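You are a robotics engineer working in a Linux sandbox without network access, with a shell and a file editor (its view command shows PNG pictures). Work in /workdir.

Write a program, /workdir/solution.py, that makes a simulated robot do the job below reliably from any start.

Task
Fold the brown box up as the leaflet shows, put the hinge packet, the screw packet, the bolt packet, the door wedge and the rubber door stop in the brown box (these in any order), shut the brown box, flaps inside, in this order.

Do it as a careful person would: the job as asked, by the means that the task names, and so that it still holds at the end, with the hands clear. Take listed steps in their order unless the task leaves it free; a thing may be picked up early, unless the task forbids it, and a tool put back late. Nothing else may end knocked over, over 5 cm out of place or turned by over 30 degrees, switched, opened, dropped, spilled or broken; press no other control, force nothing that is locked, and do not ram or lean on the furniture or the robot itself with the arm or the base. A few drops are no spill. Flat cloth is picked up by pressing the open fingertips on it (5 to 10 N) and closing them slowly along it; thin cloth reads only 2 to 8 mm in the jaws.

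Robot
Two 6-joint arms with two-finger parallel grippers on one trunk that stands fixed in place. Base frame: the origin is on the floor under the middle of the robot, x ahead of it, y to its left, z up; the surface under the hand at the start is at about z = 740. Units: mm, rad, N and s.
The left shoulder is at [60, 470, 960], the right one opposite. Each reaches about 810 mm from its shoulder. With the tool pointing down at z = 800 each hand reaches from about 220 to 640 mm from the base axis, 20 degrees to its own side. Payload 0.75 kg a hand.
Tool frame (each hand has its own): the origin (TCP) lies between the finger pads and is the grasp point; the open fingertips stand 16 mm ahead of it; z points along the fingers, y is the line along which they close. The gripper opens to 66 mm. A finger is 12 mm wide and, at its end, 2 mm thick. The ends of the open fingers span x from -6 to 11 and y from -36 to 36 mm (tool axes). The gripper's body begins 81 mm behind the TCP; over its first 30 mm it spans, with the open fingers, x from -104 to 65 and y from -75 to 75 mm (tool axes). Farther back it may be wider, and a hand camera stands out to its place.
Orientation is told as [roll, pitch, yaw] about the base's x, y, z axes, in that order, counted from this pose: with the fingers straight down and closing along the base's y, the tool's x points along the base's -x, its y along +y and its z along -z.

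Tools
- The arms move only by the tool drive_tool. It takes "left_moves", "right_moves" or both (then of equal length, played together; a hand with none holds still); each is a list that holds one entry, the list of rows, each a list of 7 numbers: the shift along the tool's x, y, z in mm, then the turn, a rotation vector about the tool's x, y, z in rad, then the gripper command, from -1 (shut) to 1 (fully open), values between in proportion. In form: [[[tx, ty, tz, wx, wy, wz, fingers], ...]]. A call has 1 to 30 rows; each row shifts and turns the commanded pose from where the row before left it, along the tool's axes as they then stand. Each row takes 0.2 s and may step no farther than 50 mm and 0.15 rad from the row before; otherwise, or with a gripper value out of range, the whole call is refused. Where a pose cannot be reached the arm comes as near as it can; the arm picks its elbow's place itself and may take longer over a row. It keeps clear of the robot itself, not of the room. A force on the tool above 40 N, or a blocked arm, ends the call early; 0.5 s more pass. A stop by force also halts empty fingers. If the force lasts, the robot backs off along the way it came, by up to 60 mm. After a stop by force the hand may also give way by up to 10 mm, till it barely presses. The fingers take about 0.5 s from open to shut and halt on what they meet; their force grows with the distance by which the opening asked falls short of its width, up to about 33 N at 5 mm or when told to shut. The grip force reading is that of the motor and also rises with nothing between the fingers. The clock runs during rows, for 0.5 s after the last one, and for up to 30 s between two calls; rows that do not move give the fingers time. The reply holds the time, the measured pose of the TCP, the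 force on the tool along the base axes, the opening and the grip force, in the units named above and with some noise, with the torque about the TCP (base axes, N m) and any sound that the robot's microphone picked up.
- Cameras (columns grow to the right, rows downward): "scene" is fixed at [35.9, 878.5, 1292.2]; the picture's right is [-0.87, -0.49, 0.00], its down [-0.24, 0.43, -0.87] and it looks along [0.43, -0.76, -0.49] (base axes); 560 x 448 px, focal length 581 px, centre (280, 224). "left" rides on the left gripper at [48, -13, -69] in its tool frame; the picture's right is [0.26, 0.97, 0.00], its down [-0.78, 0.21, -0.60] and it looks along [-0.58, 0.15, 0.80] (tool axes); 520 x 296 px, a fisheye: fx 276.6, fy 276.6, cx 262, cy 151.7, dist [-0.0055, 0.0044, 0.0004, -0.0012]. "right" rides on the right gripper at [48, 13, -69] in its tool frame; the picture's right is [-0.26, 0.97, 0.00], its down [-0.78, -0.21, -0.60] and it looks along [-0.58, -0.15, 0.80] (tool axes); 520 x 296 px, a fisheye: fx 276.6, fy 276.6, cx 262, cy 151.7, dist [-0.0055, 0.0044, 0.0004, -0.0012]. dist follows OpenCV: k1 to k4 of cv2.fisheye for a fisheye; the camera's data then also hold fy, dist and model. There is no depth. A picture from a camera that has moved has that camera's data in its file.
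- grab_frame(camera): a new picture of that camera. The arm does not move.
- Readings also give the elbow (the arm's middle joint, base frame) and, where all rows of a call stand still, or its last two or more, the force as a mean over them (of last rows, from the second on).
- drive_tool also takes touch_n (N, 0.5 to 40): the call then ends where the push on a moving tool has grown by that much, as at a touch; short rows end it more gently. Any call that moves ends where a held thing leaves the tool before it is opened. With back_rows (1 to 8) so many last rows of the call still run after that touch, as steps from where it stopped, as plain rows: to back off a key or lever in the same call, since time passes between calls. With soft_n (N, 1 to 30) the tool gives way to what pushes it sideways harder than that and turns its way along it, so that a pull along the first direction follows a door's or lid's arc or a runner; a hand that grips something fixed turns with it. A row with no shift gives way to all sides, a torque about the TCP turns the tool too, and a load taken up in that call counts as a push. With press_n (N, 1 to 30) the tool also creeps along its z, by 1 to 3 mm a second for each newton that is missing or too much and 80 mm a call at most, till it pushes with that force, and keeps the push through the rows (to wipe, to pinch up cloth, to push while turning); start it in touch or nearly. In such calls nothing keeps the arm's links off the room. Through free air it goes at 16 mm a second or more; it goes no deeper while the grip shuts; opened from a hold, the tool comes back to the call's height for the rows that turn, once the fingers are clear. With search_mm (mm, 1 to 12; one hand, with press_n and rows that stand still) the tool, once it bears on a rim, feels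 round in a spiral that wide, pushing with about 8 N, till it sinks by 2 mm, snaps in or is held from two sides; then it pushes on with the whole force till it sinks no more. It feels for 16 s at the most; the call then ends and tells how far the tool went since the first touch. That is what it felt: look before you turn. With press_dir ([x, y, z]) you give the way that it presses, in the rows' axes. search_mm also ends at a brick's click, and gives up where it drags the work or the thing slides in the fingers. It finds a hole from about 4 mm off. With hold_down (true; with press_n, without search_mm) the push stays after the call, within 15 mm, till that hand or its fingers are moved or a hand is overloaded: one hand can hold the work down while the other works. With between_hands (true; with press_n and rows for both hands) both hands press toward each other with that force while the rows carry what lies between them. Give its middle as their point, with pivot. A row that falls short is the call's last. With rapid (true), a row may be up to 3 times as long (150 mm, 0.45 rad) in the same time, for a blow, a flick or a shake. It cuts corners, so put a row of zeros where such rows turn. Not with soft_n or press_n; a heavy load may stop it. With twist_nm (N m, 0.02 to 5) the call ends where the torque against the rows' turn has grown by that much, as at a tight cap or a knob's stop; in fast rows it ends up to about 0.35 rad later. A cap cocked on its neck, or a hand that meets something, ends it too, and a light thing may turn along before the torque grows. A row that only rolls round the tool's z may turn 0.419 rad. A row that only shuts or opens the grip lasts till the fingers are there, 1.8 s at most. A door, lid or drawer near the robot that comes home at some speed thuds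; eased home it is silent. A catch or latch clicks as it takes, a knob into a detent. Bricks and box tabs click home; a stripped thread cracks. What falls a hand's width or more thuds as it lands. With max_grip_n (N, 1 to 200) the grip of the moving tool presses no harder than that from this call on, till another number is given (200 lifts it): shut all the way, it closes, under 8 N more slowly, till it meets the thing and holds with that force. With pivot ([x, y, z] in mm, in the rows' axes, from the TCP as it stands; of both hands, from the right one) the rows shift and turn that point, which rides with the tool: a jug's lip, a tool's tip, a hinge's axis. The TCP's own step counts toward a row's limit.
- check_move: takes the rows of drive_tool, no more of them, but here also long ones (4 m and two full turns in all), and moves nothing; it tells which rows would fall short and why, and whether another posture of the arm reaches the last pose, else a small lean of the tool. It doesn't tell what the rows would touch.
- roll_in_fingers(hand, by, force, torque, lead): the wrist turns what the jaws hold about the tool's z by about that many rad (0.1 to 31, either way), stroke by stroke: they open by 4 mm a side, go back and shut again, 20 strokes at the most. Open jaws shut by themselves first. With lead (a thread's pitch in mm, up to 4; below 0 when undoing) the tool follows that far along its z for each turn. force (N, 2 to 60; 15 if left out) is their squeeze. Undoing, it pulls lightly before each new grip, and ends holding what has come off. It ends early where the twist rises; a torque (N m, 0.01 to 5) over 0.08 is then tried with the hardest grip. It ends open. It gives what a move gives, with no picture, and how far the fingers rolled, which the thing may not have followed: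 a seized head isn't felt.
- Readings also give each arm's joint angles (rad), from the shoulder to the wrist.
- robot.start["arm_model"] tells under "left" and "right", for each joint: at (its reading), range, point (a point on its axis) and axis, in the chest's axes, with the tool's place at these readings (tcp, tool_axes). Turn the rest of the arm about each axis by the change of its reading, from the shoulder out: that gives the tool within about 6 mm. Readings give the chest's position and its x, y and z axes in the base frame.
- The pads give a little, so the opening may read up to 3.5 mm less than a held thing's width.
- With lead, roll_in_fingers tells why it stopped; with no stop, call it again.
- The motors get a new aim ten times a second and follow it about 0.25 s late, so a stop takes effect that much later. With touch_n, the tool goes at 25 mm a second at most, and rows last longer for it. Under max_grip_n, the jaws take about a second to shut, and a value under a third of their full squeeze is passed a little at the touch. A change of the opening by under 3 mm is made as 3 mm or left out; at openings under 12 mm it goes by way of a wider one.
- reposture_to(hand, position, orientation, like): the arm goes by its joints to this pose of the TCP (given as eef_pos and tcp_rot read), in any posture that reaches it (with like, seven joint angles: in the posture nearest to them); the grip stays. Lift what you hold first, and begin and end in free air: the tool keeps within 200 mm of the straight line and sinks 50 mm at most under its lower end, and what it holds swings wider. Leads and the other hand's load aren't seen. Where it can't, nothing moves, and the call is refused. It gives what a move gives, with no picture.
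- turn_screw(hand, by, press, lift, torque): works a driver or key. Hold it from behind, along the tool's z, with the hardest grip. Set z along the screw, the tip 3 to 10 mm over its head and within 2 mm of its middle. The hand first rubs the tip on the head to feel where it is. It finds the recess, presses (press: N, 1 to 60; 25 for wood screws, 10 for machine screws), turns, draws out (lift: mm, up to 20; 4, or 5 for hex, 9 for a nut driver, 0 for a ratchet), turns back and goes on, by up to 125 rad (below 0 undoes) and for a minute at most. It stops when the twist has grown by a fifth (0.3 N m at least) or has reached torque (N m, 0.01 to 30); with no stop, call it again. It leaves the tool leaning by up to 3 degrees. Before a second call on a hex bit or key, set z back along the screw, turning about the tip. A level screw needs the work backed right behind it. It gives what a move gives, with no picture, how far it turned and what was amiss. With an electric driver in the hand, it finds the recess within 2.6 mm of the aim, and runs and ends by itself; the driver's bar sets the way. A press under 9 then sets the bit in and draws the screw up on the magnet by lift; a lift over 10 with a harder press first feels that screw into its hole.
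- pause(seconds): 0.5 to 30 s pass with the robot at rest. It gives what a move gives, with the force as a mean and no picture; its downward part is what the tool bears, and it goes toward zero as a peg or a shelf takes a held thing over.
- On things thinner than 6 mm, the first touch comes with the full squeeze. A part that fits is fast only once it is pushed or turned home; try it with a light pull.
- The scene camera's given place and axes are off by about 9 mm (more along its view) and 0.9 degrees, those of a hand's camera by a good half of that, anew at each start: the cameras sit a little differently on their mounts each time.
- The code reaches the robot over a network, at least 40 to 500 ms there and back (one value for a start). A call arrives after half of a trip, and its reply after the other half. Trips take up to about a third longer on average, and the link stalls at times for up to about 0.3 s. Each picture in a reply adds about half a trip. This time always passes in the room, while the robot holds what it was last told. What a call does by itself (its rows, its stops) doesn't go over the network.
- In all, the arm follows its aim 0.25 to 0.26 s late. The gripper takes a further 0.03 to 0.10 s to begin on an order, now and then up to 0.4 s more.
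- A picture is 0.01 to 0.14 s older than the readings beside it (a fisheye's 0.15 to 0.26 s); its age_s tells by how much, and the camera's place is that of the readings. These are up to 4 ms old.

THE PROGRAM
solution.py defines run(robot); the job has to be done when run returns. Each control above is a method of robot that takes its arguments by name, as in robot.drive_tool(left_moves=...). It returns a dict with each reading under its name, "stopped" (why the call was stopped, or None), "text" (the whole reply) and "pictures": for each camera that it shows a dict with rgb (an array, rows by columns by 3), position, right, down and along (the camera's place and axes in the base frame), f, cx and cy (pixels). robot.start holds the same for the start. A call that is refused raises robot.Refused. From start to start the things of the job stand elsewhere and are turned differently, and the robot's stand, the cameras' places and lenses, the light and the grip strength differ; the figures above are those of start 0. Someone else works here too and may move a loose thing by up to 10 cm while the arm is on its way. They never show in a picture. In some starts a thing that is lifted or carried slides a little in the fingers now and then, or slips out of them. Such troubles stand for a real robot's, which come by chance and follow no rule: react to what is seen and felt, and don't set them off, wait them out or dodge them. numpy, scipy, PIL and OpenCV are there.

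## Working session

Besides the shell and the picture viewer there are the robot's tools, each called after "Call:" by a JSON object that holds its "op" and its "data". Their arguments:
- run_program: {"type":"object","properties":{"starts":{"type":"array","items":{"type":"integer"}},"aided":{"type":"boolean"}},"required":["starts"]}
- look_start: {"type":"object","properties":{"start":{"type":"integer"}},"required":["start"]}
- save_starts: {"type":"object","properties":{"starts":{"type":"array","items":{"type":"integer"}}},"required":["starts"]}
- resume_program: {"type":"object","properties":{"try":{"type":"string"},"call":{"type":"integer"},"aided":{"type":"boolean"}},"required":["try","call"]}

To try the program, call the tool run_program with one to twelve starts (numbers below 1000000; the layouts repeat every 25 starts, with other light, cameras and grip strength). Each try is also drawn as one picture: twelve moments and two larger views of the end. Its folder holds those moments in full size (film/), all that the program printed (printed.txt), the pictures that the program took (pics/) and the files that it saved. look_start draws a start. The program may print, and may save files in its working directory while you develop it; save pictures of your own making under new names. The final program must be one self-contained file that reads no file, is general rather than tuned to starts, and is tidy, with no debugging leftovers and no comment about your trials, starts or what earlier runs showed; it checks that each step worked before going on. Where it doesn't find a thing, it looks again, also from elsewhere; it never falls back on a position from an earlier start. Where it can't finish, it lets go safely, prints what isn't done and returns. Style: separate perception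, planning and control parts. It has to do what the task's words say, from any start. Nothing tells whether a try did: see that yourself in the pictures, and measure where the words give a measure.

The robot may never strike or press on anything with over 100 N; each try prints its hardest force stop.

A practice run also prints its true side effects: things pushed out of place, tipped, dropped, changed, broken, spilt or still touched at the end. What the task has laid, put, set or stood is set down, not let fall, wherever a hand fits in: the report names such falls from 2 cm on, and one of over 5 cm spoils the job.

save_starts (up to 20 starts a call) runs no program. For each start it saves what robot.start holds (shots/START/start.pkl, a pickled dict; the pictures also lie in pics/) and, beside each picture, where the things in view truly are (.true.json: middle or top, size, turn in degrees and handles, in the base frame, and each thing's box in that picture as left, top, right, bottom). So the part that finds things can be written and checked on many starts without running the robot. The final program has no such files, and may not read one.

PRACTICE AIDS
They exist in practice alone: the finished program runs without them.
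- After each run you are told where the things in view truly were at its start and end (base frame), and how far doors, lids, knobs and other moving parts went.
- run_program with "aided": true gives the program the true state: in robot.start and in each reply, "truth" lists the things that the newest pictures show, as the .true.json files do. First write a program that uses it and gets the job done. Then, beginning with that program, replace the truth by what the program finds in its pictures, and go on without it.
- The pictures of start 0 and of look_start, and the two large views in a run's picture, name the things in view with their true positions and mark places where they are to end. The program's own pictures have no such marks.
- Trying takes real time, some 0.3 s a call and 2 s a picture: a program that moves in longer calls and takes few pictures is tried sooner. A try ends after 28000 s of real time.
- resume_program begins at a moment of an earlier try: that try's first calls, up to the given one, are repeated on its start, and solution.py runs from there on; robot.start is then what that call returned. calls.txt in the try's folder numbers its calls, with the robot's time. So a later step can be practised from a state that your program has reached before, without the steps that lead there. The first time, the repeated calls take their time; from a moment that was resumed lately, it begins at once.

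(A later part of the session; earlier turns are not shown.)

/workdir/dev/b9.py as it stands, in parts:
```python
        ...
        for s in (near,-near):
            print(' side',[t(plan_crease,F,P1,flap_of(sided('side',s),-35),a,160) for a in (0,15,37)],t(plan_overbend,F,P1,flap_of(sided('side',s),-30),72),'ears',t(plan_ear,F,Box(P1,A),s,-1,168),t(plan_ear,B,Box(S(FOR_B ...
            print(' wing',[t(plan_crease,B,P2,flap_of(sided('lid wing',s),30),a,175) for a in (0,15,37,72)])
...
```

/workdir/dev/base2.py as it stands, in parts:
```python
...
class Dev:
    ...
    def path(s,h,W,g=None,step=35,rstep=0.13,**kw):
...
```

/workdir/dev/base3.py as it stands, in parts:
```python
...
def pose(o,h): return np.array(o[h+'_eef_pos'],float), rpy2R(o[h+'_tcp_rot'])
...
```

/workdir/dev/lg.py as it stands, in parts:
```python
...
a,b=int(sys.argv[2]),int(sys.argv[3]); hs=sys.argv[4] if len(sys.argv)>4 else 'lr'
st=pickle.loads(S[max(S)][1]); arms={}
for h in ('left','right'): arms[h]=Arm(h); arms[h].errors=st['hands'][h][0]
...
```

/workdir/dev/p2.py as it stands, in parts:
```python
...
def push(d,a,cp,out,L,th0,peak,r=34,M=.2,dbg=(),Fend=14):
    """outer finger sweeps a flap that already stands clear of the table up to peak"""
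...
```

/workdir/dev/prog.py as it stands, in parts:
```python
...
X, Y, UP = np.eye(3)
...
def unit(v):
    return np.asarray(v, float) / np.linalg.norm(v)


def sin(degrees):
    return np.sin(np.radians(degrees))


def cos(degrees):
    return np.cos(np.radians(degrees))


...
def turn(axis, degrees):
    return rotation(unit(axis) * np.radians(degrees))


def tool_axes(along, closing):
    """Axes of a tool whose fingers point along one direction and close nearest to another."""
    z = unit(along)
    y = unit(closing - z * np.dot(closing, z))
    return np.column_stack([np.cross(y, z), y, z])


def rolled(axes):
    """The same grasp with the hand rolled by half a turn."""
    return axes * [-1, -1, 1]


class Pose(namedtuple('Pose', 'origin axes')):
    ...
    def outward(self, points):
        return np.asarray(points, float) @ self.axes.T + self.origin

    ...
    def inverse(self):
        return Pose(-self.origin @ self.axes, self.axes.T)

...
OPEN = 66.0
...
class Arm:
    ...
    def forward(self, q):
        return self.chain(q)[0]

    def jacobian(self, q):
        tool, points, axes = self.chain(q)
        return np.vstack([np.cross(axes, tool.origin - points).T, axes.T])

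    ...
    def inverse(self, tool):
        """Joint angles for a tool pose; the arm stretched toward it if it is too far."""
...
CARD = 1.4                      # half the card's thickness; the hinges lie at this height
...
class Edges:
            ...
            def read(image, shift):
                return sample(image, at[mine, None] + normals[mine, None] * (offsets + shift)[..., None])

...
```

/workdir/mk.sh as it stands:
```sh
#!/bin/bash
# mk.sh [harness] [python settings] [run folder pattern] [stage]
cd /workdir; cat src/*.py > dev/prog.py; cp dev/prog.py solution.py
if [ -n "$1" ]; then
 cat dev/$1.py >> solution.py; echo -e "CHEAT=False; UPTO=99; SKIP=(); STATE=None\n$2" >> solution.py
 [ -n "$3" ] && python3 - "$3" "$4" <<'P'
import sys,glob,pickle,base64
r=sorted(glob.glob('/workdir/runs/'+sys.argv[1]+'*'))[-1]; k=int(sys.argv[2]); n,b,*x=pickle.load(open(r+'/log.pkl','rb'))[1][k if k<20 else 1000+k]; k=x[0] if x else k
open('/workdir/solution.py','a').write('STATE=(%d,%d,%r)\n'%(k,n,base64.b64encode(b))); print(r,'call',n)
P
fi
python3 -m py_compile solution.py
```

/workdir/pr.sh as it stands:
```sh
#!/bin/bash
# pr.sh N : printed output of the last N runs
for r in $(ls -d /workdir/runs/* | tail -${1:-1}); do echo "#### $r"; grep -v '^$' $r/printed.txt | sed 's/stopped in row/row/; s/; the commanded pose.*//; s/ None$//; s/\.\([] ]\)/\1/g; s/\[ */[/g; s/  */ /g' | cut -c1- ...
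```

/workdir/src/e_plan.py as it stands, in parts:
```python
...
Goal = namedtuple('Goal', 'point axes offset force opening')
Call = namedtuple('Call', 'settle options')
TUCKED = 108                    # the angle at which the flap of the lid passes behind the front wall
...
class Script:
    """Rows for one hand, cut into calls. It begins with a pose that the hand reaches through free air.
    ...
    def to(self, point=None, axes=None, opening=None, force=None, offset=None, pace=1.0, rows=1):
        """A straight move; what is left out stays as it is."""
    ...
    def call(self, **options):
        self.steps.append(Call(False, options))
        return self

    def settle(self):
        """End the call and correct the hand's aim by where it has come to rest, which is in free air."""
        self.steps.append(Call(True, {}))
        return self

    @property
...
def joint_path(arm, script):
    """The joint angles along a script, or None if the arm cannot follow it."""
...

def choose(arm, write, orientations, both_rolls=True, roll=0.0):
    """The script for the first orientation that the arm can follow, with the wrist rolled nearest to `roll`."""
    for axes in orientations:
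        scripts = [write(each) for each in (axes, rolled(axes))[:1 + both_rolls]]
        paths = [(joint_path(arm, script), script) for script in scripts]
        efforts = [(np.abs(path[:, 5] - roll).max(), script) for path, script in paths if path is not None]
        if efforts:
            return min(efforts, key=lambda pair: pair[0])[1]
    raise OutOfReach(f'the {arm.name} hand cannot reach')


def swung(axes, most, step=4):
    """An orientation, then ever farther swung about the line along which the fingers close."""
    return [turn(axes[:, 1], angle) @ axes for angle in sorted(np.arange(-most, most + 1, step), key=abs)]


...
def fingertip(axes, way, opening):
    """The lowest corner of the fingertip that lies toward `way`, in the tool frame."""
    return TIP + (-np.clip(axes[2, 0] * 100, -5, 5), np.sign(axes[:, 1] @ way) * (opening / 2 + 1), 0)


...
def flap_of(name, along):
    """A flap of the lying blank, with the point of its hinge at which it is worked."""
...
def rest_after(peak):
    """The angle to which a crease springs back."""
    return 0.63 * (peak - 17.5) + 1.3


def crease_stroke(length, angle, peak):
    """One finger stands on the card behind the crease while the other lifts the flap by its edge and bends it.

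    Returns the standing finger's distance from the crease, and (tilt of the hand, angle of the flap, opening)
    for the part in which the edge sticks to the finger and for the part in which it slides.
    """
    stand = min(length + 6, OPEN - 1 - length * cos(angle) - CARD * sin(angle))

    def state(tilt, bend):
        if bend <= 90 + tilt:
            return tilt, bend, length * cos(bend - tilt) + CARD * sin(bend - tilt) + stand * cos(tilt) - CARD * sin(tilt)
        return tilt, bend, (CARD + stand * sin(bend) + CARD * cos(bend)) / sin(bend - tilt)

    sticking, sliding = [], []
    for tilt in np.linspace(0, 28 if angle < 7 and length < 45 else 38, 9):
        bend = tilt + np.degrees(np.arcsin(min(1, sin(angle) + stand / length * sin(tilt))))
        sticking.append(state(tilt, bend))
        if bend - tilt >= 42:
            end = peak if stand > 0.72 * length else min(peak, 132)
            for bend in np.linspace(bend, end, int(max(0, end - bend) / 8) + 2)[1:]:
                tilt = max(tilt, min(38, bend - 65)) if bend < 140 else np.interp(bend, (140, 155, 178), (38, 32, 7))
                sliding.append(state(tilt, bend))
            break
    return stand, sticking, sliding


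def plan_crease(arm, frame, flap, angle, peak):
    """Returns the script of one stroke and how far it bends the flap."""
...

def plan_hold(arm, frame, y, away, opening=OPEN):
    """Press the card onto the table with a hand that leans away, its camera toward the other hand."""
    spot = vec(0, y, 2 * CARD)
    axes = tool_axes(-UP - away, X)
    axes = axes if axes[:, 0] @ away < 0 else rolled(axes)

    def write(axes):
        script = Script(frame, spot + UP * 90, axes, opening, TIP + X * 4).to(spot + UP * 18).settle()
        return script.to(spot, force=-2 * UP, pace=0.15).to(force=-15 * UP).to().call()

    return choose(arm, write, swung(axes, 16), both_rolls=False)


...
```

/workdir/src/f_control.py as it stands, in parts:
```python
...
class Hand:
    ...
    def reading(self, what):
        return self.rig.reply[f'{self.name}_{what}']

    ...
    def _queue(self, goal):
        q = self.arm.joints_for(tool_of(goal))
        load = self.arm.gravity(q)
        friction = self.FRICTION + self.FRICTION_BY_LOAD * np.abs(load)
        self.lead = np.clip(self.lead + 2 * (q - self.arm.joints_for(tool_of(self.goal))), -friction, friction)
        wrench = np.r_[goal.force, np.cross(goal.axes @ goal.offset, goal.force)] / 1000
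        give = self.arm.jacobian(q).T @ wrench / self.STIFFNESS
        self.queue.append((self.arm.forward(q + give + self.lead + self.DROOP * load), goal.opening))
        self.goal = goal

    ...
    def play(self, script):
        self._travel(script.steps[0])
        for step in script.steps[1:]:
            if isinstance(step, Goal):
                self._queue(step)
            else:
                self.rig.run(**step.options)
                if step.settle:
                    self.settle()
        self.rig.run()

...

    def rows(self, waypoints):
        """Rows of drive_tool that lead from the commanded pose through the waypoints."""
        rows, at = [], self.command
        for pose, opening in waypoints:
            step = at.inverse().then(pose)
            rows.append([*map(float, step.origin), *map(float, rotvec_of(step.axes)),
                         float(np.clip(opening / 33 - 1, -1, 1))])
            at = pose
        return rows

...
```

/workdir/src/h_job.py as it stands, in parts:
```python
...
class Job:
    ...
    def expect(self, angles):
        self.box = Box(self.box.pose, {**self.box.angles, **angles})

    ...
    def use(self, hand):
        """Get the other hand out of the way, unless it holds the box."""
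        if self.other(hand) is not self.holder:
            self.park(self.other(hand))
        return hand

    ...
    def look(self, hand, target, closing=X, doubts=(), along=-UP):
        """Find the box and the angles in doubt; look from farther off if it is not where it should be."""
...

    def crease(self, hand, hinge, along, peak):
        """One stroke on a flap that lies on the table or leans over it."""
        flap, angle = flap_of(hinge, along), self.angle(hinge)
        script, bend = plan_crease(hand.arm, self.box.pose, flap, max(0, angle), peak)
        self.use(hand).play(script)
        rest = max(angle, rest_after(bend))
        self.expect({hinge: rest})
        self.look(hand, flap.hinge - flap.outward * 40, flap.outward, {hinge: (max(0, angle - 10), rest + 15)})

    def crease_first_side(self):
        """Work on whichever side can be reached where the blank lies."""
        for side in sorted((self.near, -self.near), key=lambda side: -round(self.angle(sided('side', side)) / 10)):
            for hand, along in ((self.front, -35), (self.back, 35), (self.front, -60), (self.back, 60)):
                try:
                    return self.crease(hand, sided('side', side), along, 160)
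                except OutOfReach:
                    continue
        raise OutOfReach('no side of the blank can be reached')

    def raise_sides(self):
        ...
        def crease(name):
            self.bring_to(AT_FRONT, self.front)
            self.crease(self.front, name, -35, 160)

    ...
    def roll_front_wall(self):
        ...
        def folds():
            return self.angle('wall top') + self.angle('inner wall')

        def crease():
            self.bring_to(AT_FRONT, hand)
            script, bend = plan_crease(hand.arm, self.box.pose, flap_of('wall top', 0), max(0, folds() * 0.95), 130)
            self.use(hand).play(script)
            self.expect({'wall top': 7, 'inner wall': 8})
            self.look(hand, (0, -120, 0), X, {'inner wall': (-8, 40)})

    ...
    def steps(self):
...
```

```bash
cd /workdir; ./pr.sh 4
```

```text
#### /workdir/runs/054_start12
start 14:37:17
== 0 find the box call 0 t None real 0 cpu 1
== 1 make room for folding call 39 t 95.5 real 186 cpu 33
42 bolt p 408,435,147 [5.8 -3.2] -1 0.32
42 screw 325,321,-44 [4.5 -0.6] 0 0.51
45 rubber 370,-332,10 [-0.3 -1.9] 14 0.45
45 door w 526,-386,-70 [-1.4 -6.5] -2 0.54
50 hinge 655,346,80 [2.3 -6.8] 0 0.34
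52 screw 327,320,-44 [1.7 -0.4] 0 0.4
63 door w 526,-388,-70 [-1.4 -5.1] -1 0.23
73 rubber 369,-330,-130 [0.7 -3.7] -26 0.68
86 l 431,70,-177 d[0 -3] -1 s0.98/156 
== 2 raise the sides call 86 t 188.7 real 327 cpu 35
93 l 437,69,-177 d[1 -4] -1 s0.98/182 *rs 3/0
100 l 443,67,-177 d[0 -5] -1 s0.98/181 *rs 3/0
108 l 450,62,-177 d[0 -3] -1 s0.98/185 *rs 3/0
115 l 454,59,-177 d[1 -3] -1 s0.98/174 *rs 3/0
122 l 459,56,-177 d[1 -3] -1 s0.98/184 *rs 4/1
129 l 465,55,-177 d[-0 -4] -0 s0.96/179 *rs 5/1
136 l 470,52,-176 d[0 -4] -1 s0.97/178 *rs 5/1
143 l 474,50,-175 d[1 -4] -1 s0.96/179 *rs 4/1
150 l 479,49,-175 d[0 -4] -1 s0.95/181 *rs 4/1
FAILED 150 Trouble('raising a side did not succeed')
#### /workdir/runs/054_start16
start 14:37:18
== 0 find the box call 0 t None real 0 cpu 1
== 1 make room for folding call 39 t 90.4 real 183 cpu 30
42 hinge 355,380,-104 [-2.9 -0.7] 0 0.5
45 rubber 450,-402,158 [-6.8 1.2] -15 0.38
48 bolt p 578,290,0 [-2.6 -1.7] 0 0.56
51 door w 584,-403,-148 [-7.5 0.9] 0 0.49
55 screw 736,373,69 [-7.2 -2.6] 0 0.63
57 l 435,26,180 d[-6 1] 0 s0.97/149 
== 2 raise the sides call 57 t 126.0 real 239 cpu 31
65 l 441,25,180 d[-7 0] -1 s0.99/191 *rs 4/0
72 l 447,20,180 d[-6 -0] 0 s0.99/191 *rs 5/1
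79 l 452,19,180 d[-7 -1] 0 s0.99/193 *rs 6/1
86 l 458,14,179 d[-5 1] 1 s0.98/180 *rs 22/22
 ! 91 row 2 (left hand): the held thing left the tool
94 l 476,7,179 d[-5 -1] -1 s0.98/181 *rs 34/30
103 l 501,3,180 d[-6 -1] 0 s0.98/175 *rs 35/30
111 l 524,1,-179 d[-6 -1] 0 s0.97/173 *rs 41/38
119 l 536,-1,-178 d[-5 1] -1 s0.98/172 *rs 64/61
126 l 400,64,-179 d[-5 1] -1 s0.96/139 
136 l 392,66,-178 d[-5 0] 0 s0.98/132 *ls 1/0
144 l 389,66,-178 d[-5 0] -0 s0.98/135 *ls 0/0
152 l 386,65,-177 d[-5 -0] -1 s0.97/133 *ls 2/1
160 l 382,65,-177 d[-4 0] -0 s0.98/136 *ls 4/2
166 l 392,57,179 d[-5 1] -0 s0.95/138 
176 l 382,57,-179 d[-5 -0] 0 s0.98/134 *ls 6/4
182 l 398,56,179 d[-5 1] -0 s0.95/142 
192 l 390,57,-180 d[-6 1] -0 s0.98/135 *ls 6/4
 ! 198 row 16 (left hand): the held thing left the tool
202 l 381,56,-178 d[-5 1] -0 s0.98/151 *ls 22/19
208 l 394,58,179 d[-5 1] 0 s0.94/136 
216 l 381,57,-179 d[-6 1] 0 s0.98/146 *ls 28/28
FAILED 216 Trouble('raising the left side did not succeed')
#### /workdir/runs/054_start5
start 14:37:18
== 0 find the box call 0 t None real 0 cpu 1
== 1 make room for folding call 38 t 94.8 real 188 cpu 32
41 screw 454,408,89 [8 -6.6] 0 0.63
41 hinge 337,359,74 [8.8 -6.4] -1 0.56
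44 rubber 365,-446,-170 [0.3 -2 ] 26 0.36
50 door w 567,-315,133 [-0.9 -5.7] -1 0.44
53 bolt p 699,266,-15 [6.9 -9.2] 0 0.55
58 hinge 338,359,73 [7.8 -5.8] 0 0.39
69 r 445,-10,7 d[4 -7] -0 s0.98/161 
== 2 raise the sides call 69 t 158.0 real 288 cpu 34
79 r 450,-7,8 d[4 -7] -1 s0.98/186 *ls 16/12
 ! 85 row 2 (right hand): the held thing left the tool
88 r 463,-0,8 d[3 -7] -0 s0.97/175 *ls 26/25
97 r 492,0,6 d[3 -6] -1 s0.96/172 *ls 28/26
105 r 518,4,5 d[3 -6] -1 s0.97/169 *ls 35/32
116 l 528,8,4 d[6 -9] -0 s1.00/144 *ls 69/66
122 r 394,-57,-0 d[4 -6] 0 s0.95/151 
129 r 390,-56,-1 d[4 -6] -0 s0.98/130 *rs 2/0
137 r 384,-57,-1 d[6 -4] -1 s0.98/139 *rs 3/1
143 r 389,-56,1 d[3 -7] -1 s0.95/146 
150 r 384,-58,0 d[4 -6] -0 s0.98/131 *rs 2/0
156 r 393,-61,0 d[4 -6] -0 s0.95/148 
163 r 392,-61,-0 d[4 -6] 0 s0.98/134 *rs 3/0
170 r 389,-60,-1 d[4 -6] -0 s0.98/136 *rs 2/0
177 r 383,-58,-1 d[4 -6] 0 s0.98/133 *rs 2/0
182 r 390,-59,1 d[3 -6] -1 s0.95/146 
192 r 380,-61,-1 d[5 -4] -0 s0.98/136 *rs 6/2
198 r 393,-57,0 d[3 -7] -0 s0.95/152 
205 r 393,-57,0 d[2 -6] -0 s0.98/132 *rs 3/0
FAILED 205 Trouble('raising the right side did not succeed')
#### /workdir/runs/054_start7
start 14:37:17
== 0 find the box call 0 t None real 0 cpu 1
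== 1 make room for folding call 38 t 95.7 real 189 cpu 32
44 door w 349,-348,-61 [7.9 -1.4] -1 0.63
47 hinge 312,300,156 [7.2 1.1] 0 0.72
47 bolt p 550,369,-156 [7.9 2.4] 0 0.35
53 screw 461,425,112 [5.9 1.3] -2 0.49
62 rubber 236,-315,60 [7.1 0.9] 27 0.31
65 rubber 236,-315,-32 [6.8 0.8] -62 0.34
76 hinge 314,298,-24 [4.9 2.9] 0 0.39
87 door w 350,-351,-62 [7.4 1.8] 0 0.27
98 l 359,59,172 d[6 2] -0 s0.97/152 
== 2 raise the sides call 98 t 222.3 real 390 cpu 35
106 l 355,59,173 d[6 3] 0 s0.98/152 *ls -0/0
114 l 350,60,174 d[6 3] 0 s0.98/147 *ls 0/0
121 l 346,60,174 d[6 3] -0 s0.98/137 *ls 1/1
128 l 341,59,175 d[6 3] 0 s0.98/132 *ls 1/1
135 l 338,59,175 d[6 2] -0 s0.97/129 *ls 7/6
142 l 334,58,176 d[6 3] 0 s0.96/126 *ls 7/6
152 l 327,59,177 d[6 3] -0 s0.97/135 *ls 12/9
 ! 157 row 16 (left hand): the held thing left the tool
 ! 158 row 1 (left hand): the held thing left the tool
162 l 313,57,179 d[6 3] -0 s0.98/148 *ls 23/20
170 l 300,53,179 d[4 4] 1 s0.91/133 *ls 39/27
FAILED 170 Trouble('raising a side did not succeed')
```

```bash
cd /workdir/dev && sed -i 's/st=pickle.loads(S\[max(S)\]\[1\])/st=pickle.loads(S[max(S)][1])/' lg.py && python3 lg.py 054_start12 87 100 l;  python3 lg.py 054_start16 73 111 l
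```

```text
87 191 l [ 99.3 -36.6  18. ] [165.1 -36.8  13.6] z[-4. -0.] F[-0.  1.  2.] w66.0 g0 
88 194 l [ 98.3 -34.9   2.5] [163.4 -35.4   0.7] z[-2. -1.] F[ 7. -7. 26.] w65.1 g0 
89 195 l [ 98.3 -35.1   2.7] [154.  -35.4   1.3] z[-1. -1.] F[ 6. -8. 23.] w55.7 g0 
90 199 l [ 97.5 -35.5   3.4] [139.2 -35.6  36.3] z[38. -1.] F[ 8. -9. 24.] w53.1 g0 
91 202 l [ 89.2 -36.3  78.2] [154.8 -36.5  83.8] z[5. 0.] F[-3.  5. -1.] w65.8 g0 
92 203 l [ 59.7 -88.1 172.6] [125.5 -88.5 172.4] z[-0. -0.] F[-5.  6. -0.] w65.8 g0 
93 look [437.5  68.5 739.6] -177 {'right side': 3}
94 206 l [ 96.9 -35.5  18.4] [162.6 -35.3  14.1] z[-4.  0.] F[-1.  1.  3.] w65.8 g0 
95 209 l [ 96.3 -35.1   2.8] [161.1 -35.3   1. ] z[-2. -1.] F[ 8. -8. 25.] w64.9 g0 
96 210 l [ 96.5 -35.    2.8] [152.4 -35.    1.1] z[-2. -0.] F[ 5. -5. 22.] w55.9 g0 
97 214 l [ 95.8 -35.2   3.3] [133.8 -35.3  32.9] z[38. -0.] F[ 6. -8. 21.] w48.1 g0 
98 217 l [ 90.6 -34.8  77.1] [155.9 -35.   82.7] z[5. 0.] F[-4.  7. -2.] w65.5 g0 
99 218 l [ 61.2 -87.2 171.1] [126.7 -87.5 170.9] z[-0. -0.] F[-4.  5. -1.] w65.5 g0 
100 look [442.8  66.7 740.2] -177 {'right side': 3}
73 158 l [ 94.3 -34.5  20. ] [160.1 -34.3  15.6] z[-4. -0.] F[-1.  2.  2.] w66.0 g0 
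74 160 l [ 96.6 -34.4   4.7] [161.4 -34.9   2.3] z[-2. -0.] F[ 6. -6. 29.] w64.9 g0 
75 162 l [ 96.3 -34.4   4.5] [153.  -34.6   2.5] z[-2. -0.] F[  8. -10.  26.] w56.8 g1 
76 165 l [ 94.4 -34.6   4.6] [131.9 -34.8  33.5] z[38.  0.] F[ 8. -9. 22.] w47.4 g0 
77 168 l [ 91.9 -33.4  74.8] [157.7 -33.8  80.4] z[5. 0.] F[-5.  8. -2.] w66.0 g0 
78 170 l [ 61.3 -91.  173.5] [127.3 -91.7 173.3] z[-0.  0.] F[-5.  6. -1.] w66.0 g0 
79 look [452.1  18.5 739.3] 180 {'right side': 6}
80 176 l [162.  -37.2  14.5] [ 96.2 -37.2  19.1] z[-4. -0.] F[-1.  1.  2.] w66.0 g0 
81 179 l [162.1 -35.1   2.4] [ 97.2 -34.6   4.8] z[-2. -0.] F[  9. -12.  27.] w64.9 g0 
82 180 l [153.7 -34.9   2.4] [ 96.9 -34.7   4.6] z[-2. -0.] F[ 6. -9. 26.] w56.8 g8 
83 185 l [136.8 -35.   36.7] [ 95.8 -34.7   4.7] z[38. -0.] F[  7. -10.  24.] w52.0 g8 
84 187 l [158.5 -33.1  80.3] [ 92.7 -32.9  74.8] z[5. 0.] F[-4.  7. -2.] w66.0 g0 
85 193 l [ 62.8 -89.4 171.7] [128.8 -90.  171.3] z[-0. -0.] F[-5.  8. -1.] w66.0 g0 
86 look [458.4  13.9 740. ] 179 {'right side': 22}
87 196 l [ 96.  -31.3  23.7] [161.9 -31.4  19.5] z[-4.  8.] F[-1.  1.  2.] w66.0 g0 
88 199 l [ 91.9 -26.3   5.8] [156.8 -26.9   6.1] z[0. 8.] F[  8. -10.  28.] w64.9 g0 
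89 200 l [ 91.8 -26.4   5.5] [146.5 -26.6   5.4] z[-0.  8.] F[ 1. -1. 23.] w54.7 g0 
90 204 l [ 89.8 -26.7   5.5] [128.3 -27.4  35.2] z[37.  8.] F[  9. -11.  27.] w48.6 g7 
91 205 l [ 94.1 -25.9   5.7] [128.1 -26.5  32.4] z[38.  8.] F[ 2. -3.  6.] w43.2 g0 stopped in row 2 (left hand): the held thing left the tool; 
92 207 l [ 83.3 -26.6  89.9] [149.2 -26.7  94.3] z[4. 9.] F[-5.  8. -2.] w66.0 g0 
93 208 l [ 58.  -91.7 182.8] [124.  -91.2 181.4] z[-1.  1.] F[ 1.  0. -3.] w66.0 g0 
94 look [476.3   7.  740.7] 179 {'right side': 34}
95 211 l [ 84.7 -27.3  34.1] [150.5 -26.7  28.5] z[-5. 20.] F[0. 1. 3.] w66.0 g0 
96 212 l [ 89.5 -29.   22.2] [155.3 -29.2  17.4] z[-4. 20.] F[-1.  1.  3.] w66.0 g0 
97 215 l [ 88.7 -28.9   6.6] [154.  -29.5   6.9] z[ 0. 19.] F[ 7. -8. 25.] w65.3 g0 
98 216 l [ 88.7 -29.    6.6] [144.8 -29.2   6.7] z[ 0. 20.] F[ 1. -1. 21.] w56.1 g0 
99 218 l [ 87.5 -29.2   6.7] [139.5 -29.3  19.7] z[13. 20.] F[ 4. -3. 20.] w53.6 g7 
100 223 l [ 87.2 -20.4  10. ] [114.9 -21.1  31.7] z[36. 19.] F[ 16. -10.  32.] w35.2 g16 
101 228 l [ 85.2 -29.2  82. ] [151.  -29.6  87.1] z[ 4. 20.] F[ 0. -0. -4.] w66.0 g0 
102 229 l [ 66.6 -88.  177. ] [132.5 -87.8 176.7] z[-0. -0.] F[-2.  3. -2.] w66.0 g0 
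103 look [501.    2.6 742.5] 180 {'right side': 35}
104 234 l [ 92.  -30.9  24.6] [157.8 -31.4  19.7] z[-4. 28.] F[-0.  1.  2.] w66.0 g0 
105 236 l [ 89.1 -29.2   7.6] [154.  -29.1   8.4] z[ 1. 28.] F[ 8. -9. 24.] w64.9 g0 
106 238 l [ 88.9 -29.4   7.7] [144.2 -29.    8.3] z[ 0. 28.] F[ 2. -3. 22.] w55.3 g1 
107 239 l [ 87.9 -29.9   7.6] [138.8 -29.8  20.2] z[12. 28.] F[ 4. -4. 19.] w52.4 g3 
108 245 l [ 87.  -22.1   7.9] [116.3 -22.9  30.9] z[34. 27.] F[15. -9. 27.] w37.2 g14 
109 249 l [ 84.1 -29.7  81.7] [149.9 -29.6  86.8] z[ 4. 28.] F[ 0.  0. -4.] w66.0 g0 
110 251 l [ 61.6 -88.9 177.7] [127.6 -88.8 176.8] z[-1. -0.] F[-2.  1. -2.] w66.0 g0 
111 look [523.9   1.2 741.7] -179 {'right side': 41}
```

```bash
cd /workdir && python3 - <<'P'
p='src/e_plan.py'; s=open(p).read()
a=s.index("def crease_stroke("); b=s.index("def plan_hold(")
new='''def reach_of(flap, angle):
    """How far the flap's edge stands out beyond its crease, seen from above."""
    return flap.length * cos(angle) + CARD * sin(angle)


def stand_for(flap, angle):
    """How far behind the crease the inner finger stands, so that the outer one comes down beside the flap."""
    return min(flap.length + 6, OPEN - 5 - reach_of(flap, angle))


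def crease_stroke(length, angle, stand, peak):
    """One finger stands on the card behind the crease while the other lifts the flap by its edge and bends it.

    Returns (tilt of the hand, angle of the flap, opening) for the part in which the edge sticks to the finger,
    and for the part in which it slides.
    """
    def state(tilt, bend):
        if bend <= 90 + tilt:
            return tilt, bend, length * cos(bend - tilt) + CARD * sin(bend - tilt) + stand * cos(tilt) - CARD * sin(tilt)
        return tilt, bend, (CARD + stand * sin(bend) + CARD * cos(bend)) / sin(bend - tilt)

    sticking, sliding = [], []
    for tilt in np.linspace(0, 38, 9):
        bend = tilt + np.degrees(np.arcsin(min(1, sin(angle) + stand / length * sin(tilt))))
        sticking.append(state(tilt, bend))
        if bend - tilt >= 56:
            end = peak if stand > 0.72 * length else min(peak, 132)
            for bend in np.linspace(bend, end, int(max(0, end - bend) / 8) + 2)[1:]:
                tilt = max(tilt, min(38, bend - 65)) if bend < 140 else np.interp(bend, (140, 155, 178), (38, 32, 7))
                sliding.append(state(tilt, bend))
            break
    return sticking, sliding


def add_stroke(script, flap, angle, stand, peak):
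    """Go on from a pinch: bend the flap, let go of it and lift the hand."""
    spot, level = script.last.point, script.last.axes
    sticking, sliding = crease_stroke(flap.length, angle, stand, peak)

    def hand(tilt, opening, squeeze=0):
        return dict(axes=turn(np.cross(flap.outward, UP), tilt) @ level, opening=max(0, opening - squeeze),
                    offset=fingertip(level, -flap.outward, opening))

    for tilt, _, opening in sticking[1:]:
        script.to(**hand(tilt, opening, 8), pace=0.65)
    script.call(max_grip_n=12 if angle < 12 else 10)
    for tilt, _, opening in sliding:
        script.to(**hand(tilt, opening, 2), pace=0.46, rows=2)
    if sliding:
        script.to(rows=2).call(max_grip_n=18)
    tilt, _, opening = (sticking + sliding)[-1]
    script.to(**hand(tilt, opening + 4), force=-12 * UP)
    for tilt, _, opening in [state for state in sliding[-2::-1] if state[1] > 130]:
        script.to(**hand(tilt, opening + 4), pace=0.6)
    script.to(**hand(min(tilt, 20), OPEN), rows=5).to(**hand(4, OPEN), force=-2 * UP)
    return script.to(spot + UP * 5, force=0 * UP).to(spot + UP * 70).call()


def plan_pinch(arm, frame, flap, angle, peak):
    """Stand one finger behind a crease and close the other on the flap's edge, so that a stroke can follow."""
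    stand = stand_for(flap, angle)
    spot, width = flap.hinge - flap.outward * (stand + 1) + UP * 2 * CARD, stand + reach_of(flap, angle)

    def write(axes):
        axes = turn(np.cross(flap.outward, UP), -2.2 if angle < 12 else 0) @ axes
        script = Script(frame, spot + UP * 60, axes, offset=fingertip(axes, -flap.outward, OPEN))
        script.to(spot + UP * 14).settle().to(spot, force=-2 * UP, pace=0.15).to(force=-18 * UP).to().bear()
        script.to(opening=width - (14 if angle < 33 else 8), offset=fingertip(axes, -flap.outward, width))
        return script.call(max_grip_n=12 if angle < 12 else 10)

    return choose(arm, write, swung(tool_axes(-UP, flap.outward), 40),
                  then=lambda script: add_stroke(script, flap, angle, stand, peak))


'''
s=s[:a]+new+s[b:]
s=s.replace('''def choose(arm, write, orientations, both_rolls=True, roll=0.0):
    """The script for the first orientation that the arm can follow, with the wrist rolled nearest to `roll`."""
    for axes in orientations:
        scripts = [write(each) for each in (axes, rolled(axes))[:1 + both_rolls]]
        paths = [(joint_path(arm, script), script) for script in scripts]
        efforts = [(np.abs(path[:, 5] - roll).max(), script) for path, script in paths if path is not None]
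        if efforts:
            return min(efforts, key=lambda pair: pair[0])[1]
''','''def choose(arm, write, orientations, both_rolls=True, roll=0.0, then=lambda script: script):
    """The script for the first orientation that the arm can follow, with the wrist rolled nearest to `roll`.

    `then` adds what has to be possible afterwards.
    """
    for axes in orientations:
        paths = [(joint_path(arm, then(write(each))), each) for each in (axes, rolled(axes))[:1 + both_rolls]]
        efforts = [(np.abs(path[:, 5] - roll).max(), each) for path, each in paths if path is not None]
        if efforts:
            return write(min(efforts, key=lambda pair: pair[0])[1])
''')
s=s.replace("Call = namedtuple('Call', 'settle options')","Call = namedtuple('Call', 'correction options')")
s=s.replace("self.steps.append(Call(False, options))","self.steps.append(Call(None, options))")
s=s.replace('''        self.steps.append(Call(True, {}))
        return self
''','''        self.steps.append(Call('place', {}))
        return self

    def bear(self):
        """End the call and correct the hand's aim by the force that it feels."""
        self.steps.append(Call('force', {}))
        return self
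''')
open(p,'w').write(s)

p='src/f_control.py'; s=open(p).read()
s=s.replace('''        friction = self.FRICTION + self.FRICTION_BY_LOAD * np.abs(load)
''','''        friction = (self.FRICTION + self.FRICTION_BY_LOAD * np.abs(load)) * np.interp(-goal.force[2], (4, 12), (1, 0.35))
''')
s=s.replace('''                if step.settle:
                    self.settle()
''','''                if step.correction == 'place':
                    self.settle()
                elif step.correction == 'force':
                    self.bear()
''')
s=s.replace('''    def rows(self, waypoints):''','''    def bear(self):
        """Learn from the force that the hand feels how far its command is off in the direction of its push."""
        way = unit(self.goal.force)
        lacking = np.clip(way @ (self.goal.force + self.reading('contact_force')) + 2, -8, 8)
        q = self.arm.inverse(self.command)
        self.command = self.arm.forward(q - self.arm.jacobian(q)[:3].T @ way * lacking / 1000 / self.STIFFNESS)

    def rows(self, waypoints):''')
open(p,'w').write(s)

p='src/h_job.py'; s=open(p).read()
a=s.index("    def crease(self, hand, hinge"); b=s.index("    def crease_first_side")
s=s[:a]+'''    def stroke(self, hand, flap, angle, peak):
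        """One stroke on a flap that lies on the table or leans over it; returns how far it was bent."""
        pinch = plan_pinch(hand.arm, self.box.pose, flap, angle, peak)
        self.use(hand).play(pinch)
        stand = stand_for(flap, angle)
        if angle < 33:
            stand = np.clip(hand.reading('width') + 0.5 - reach_of(flap, angle), stand - 7, stand + 5)
        hand.play(add_stroke(hand.script(self.box.pose), flap, angle, stand, peak))
        return sum(crease_stroke(flap.length, angle, stand, peak), [])[-1][1]

    def crease(self, hand, hinge, along, peak):
        flap, angle = flap_of(hinge, along), max(0, self.angle(hinge))
        rest = max(angle, rest_after(self.stroke(hand, flap, angle, peak)))
        self.expect({hinge: rest})
        self.look(hand, flap.hinge - flap.outward * 40, flap.outward, {hinge: (max(0, angle - 10), rest + 15)})

'''+s[b:]
s=s.replace('''            script, bend = plan_crease(hand.arm, self.box.pose, flap_of('wall top', 0), max(0, folds() * 0.95), 130)
            self.use(hand).play(script)
''','''            self.stroke(hand, flap_of('wall top', 0), max(0, folds() * 0.95), 130)
''')
s=s.replace("((self.front, -35), (self.back, 35), (self.front, -60), (self.back, 60))","sorted(((self.front, -60), (self.back, 60)), key=lambda choice: np.linalg.norm(\n                    self.box.pose.outward(Y * choice[1]) - choice[0].arm.shoulder))")
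s=s.replace("self.crease(self.front, name, -35, 160)","self.crease(self.front, name, -60, 160)")
open(p,'w').write(s)
P
grep -n "self.command = self.arm.forward(self.arm.inverse" src/f_control.py
```

```text
118:            self.command = self.arm.forward(self.arm.inverse(self.command) + error * (0.9 if far else 0.6))
```

```bash
cd /workdir && sed -i "s/    print('\\\\n'\*2000)/    print('.'+' '*900+'.')/" dev/h3.py && tail -2 dev/h3.py && ./mk.sh h3 "CHEAT=True"; cd dev; sed -i 's/plan_crease/plan_pinch/g; s/,-35),a,160) for a in (0,15,37)/,-60),a,160) for a in (0,22,39)/' b9.py; OMP_NUM_THREADS=1 python3 b9.py | cut -c1-200 | grep -v drag | head -18
```

```text
    _pk.dump((_S['log'],_S['states']),open('log.pkl','wb'))
    print('.'+' '*900+'.')
near 1 0
 side ['2°q6[-28,-27]n12', '0°q6[-31,-31]n12', '0°q6[-32,-32]n12'] 0°q6[-38,-32]n40 ears 0°q6[-20,142]n51 0°q6[-17,147]n51
 wing ['2°q6[-43,-42]n12', '0°q6[-47,-46]n12', '0°q6[-47,-47]n12', '0°q6[-50,-49]n12']
 side ['5°q6[-55,-55]n12', '0°q6[-52,-52]n12', '0°q6[-52,-52]n12'] 0°q6[-49,-44]n40 ears 0°q6[-56,118]n51 0°q6[-52,121]n51
 wing ['2°q6[-66,-66]n12', '0°q6[-65,-65]n12', '0°q6[-64,-64]n12', '0°q6[-63,-63]n12']
 hold 22°q6[107,116]n13 22°q6[122,128]n13 31°q6[110,120]n13 top 2°q6[34,35]n12 roll 38°q6[-47,46]n83 0°q6[-45,-45]n19 flap 0°q6[25,25]n12
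near 1 10
 side ['2°q6[-29,-29]n12', '0°q6[-32,-32]n12', '0°q6[-33,-33]n12'] 0°q6[-39,-33]n40 ears 0°q6[-21,141]n51 0°q6[-18,146]n51
 wing ['2°q6[-45,-43]n12', '0°q6[-48,-48]n12', '0°q6[-49,-48]n12', '0°q6[-51,-50]n12']
 side ['8°q6[-58,-57]n12', '4°q6[-55,-54]n12', '0°q6[-53,-52]n12'] 4°q6[-51,-47]n40 ears 0°q6[-57,117]n51 3°q6[-54,122]n51
 wing ['2°q6[-66,-66]n12', '0°q6[-65,-65]n12', '0°q6[-65,-65]n12', '0°q6[-64,-64]n12']
 hold 22°q6[107,116]n13 22°q6[122,127]n13 31°q6[111,119]n13 top 2°q6[34,34]n12 roll 38°q6[-45,45]n83 0°q6[-46,-46]n19 flap 0°q6[24,25]n12
near 1 -10
 side ['NO', '0°q6[-30,-30]n12', '0°q6[-31,-31]n12'] 0°q6[-37,-30]n40 ears 0°q6[-19,143]n51 0°q6[-16,148]n51
 wing ['2°q6[-42,-40]n12', '0°q6[-45,-45]n12', '0°q6[-46,-46]n12', '0°q6[-48,-48]n12']
 side ['2°q6[-53,-53]n12', '0°q6[-52,-52]n12', '0°q6[-51,-51]n12'] 0°q6[-48,-43]n40 ears 0°q6[-56,119]n51 0°q6[-52,122]n51
 wing ['2°q6[-65,-65]n12', '0°q6[-64,-64]n12', '0°q6[-64,-64]n12', '0°q6[-63,-63]n12']
 hold 22°q6[107,116]n13 22°q6[122,128]n13 31°q6[110,120]n13 top 2°q6[35,36]n12 roll 38°q6[-49,46]n83 0°q6[-44,-44]n19 flap 0°q6[26,26]n12
```

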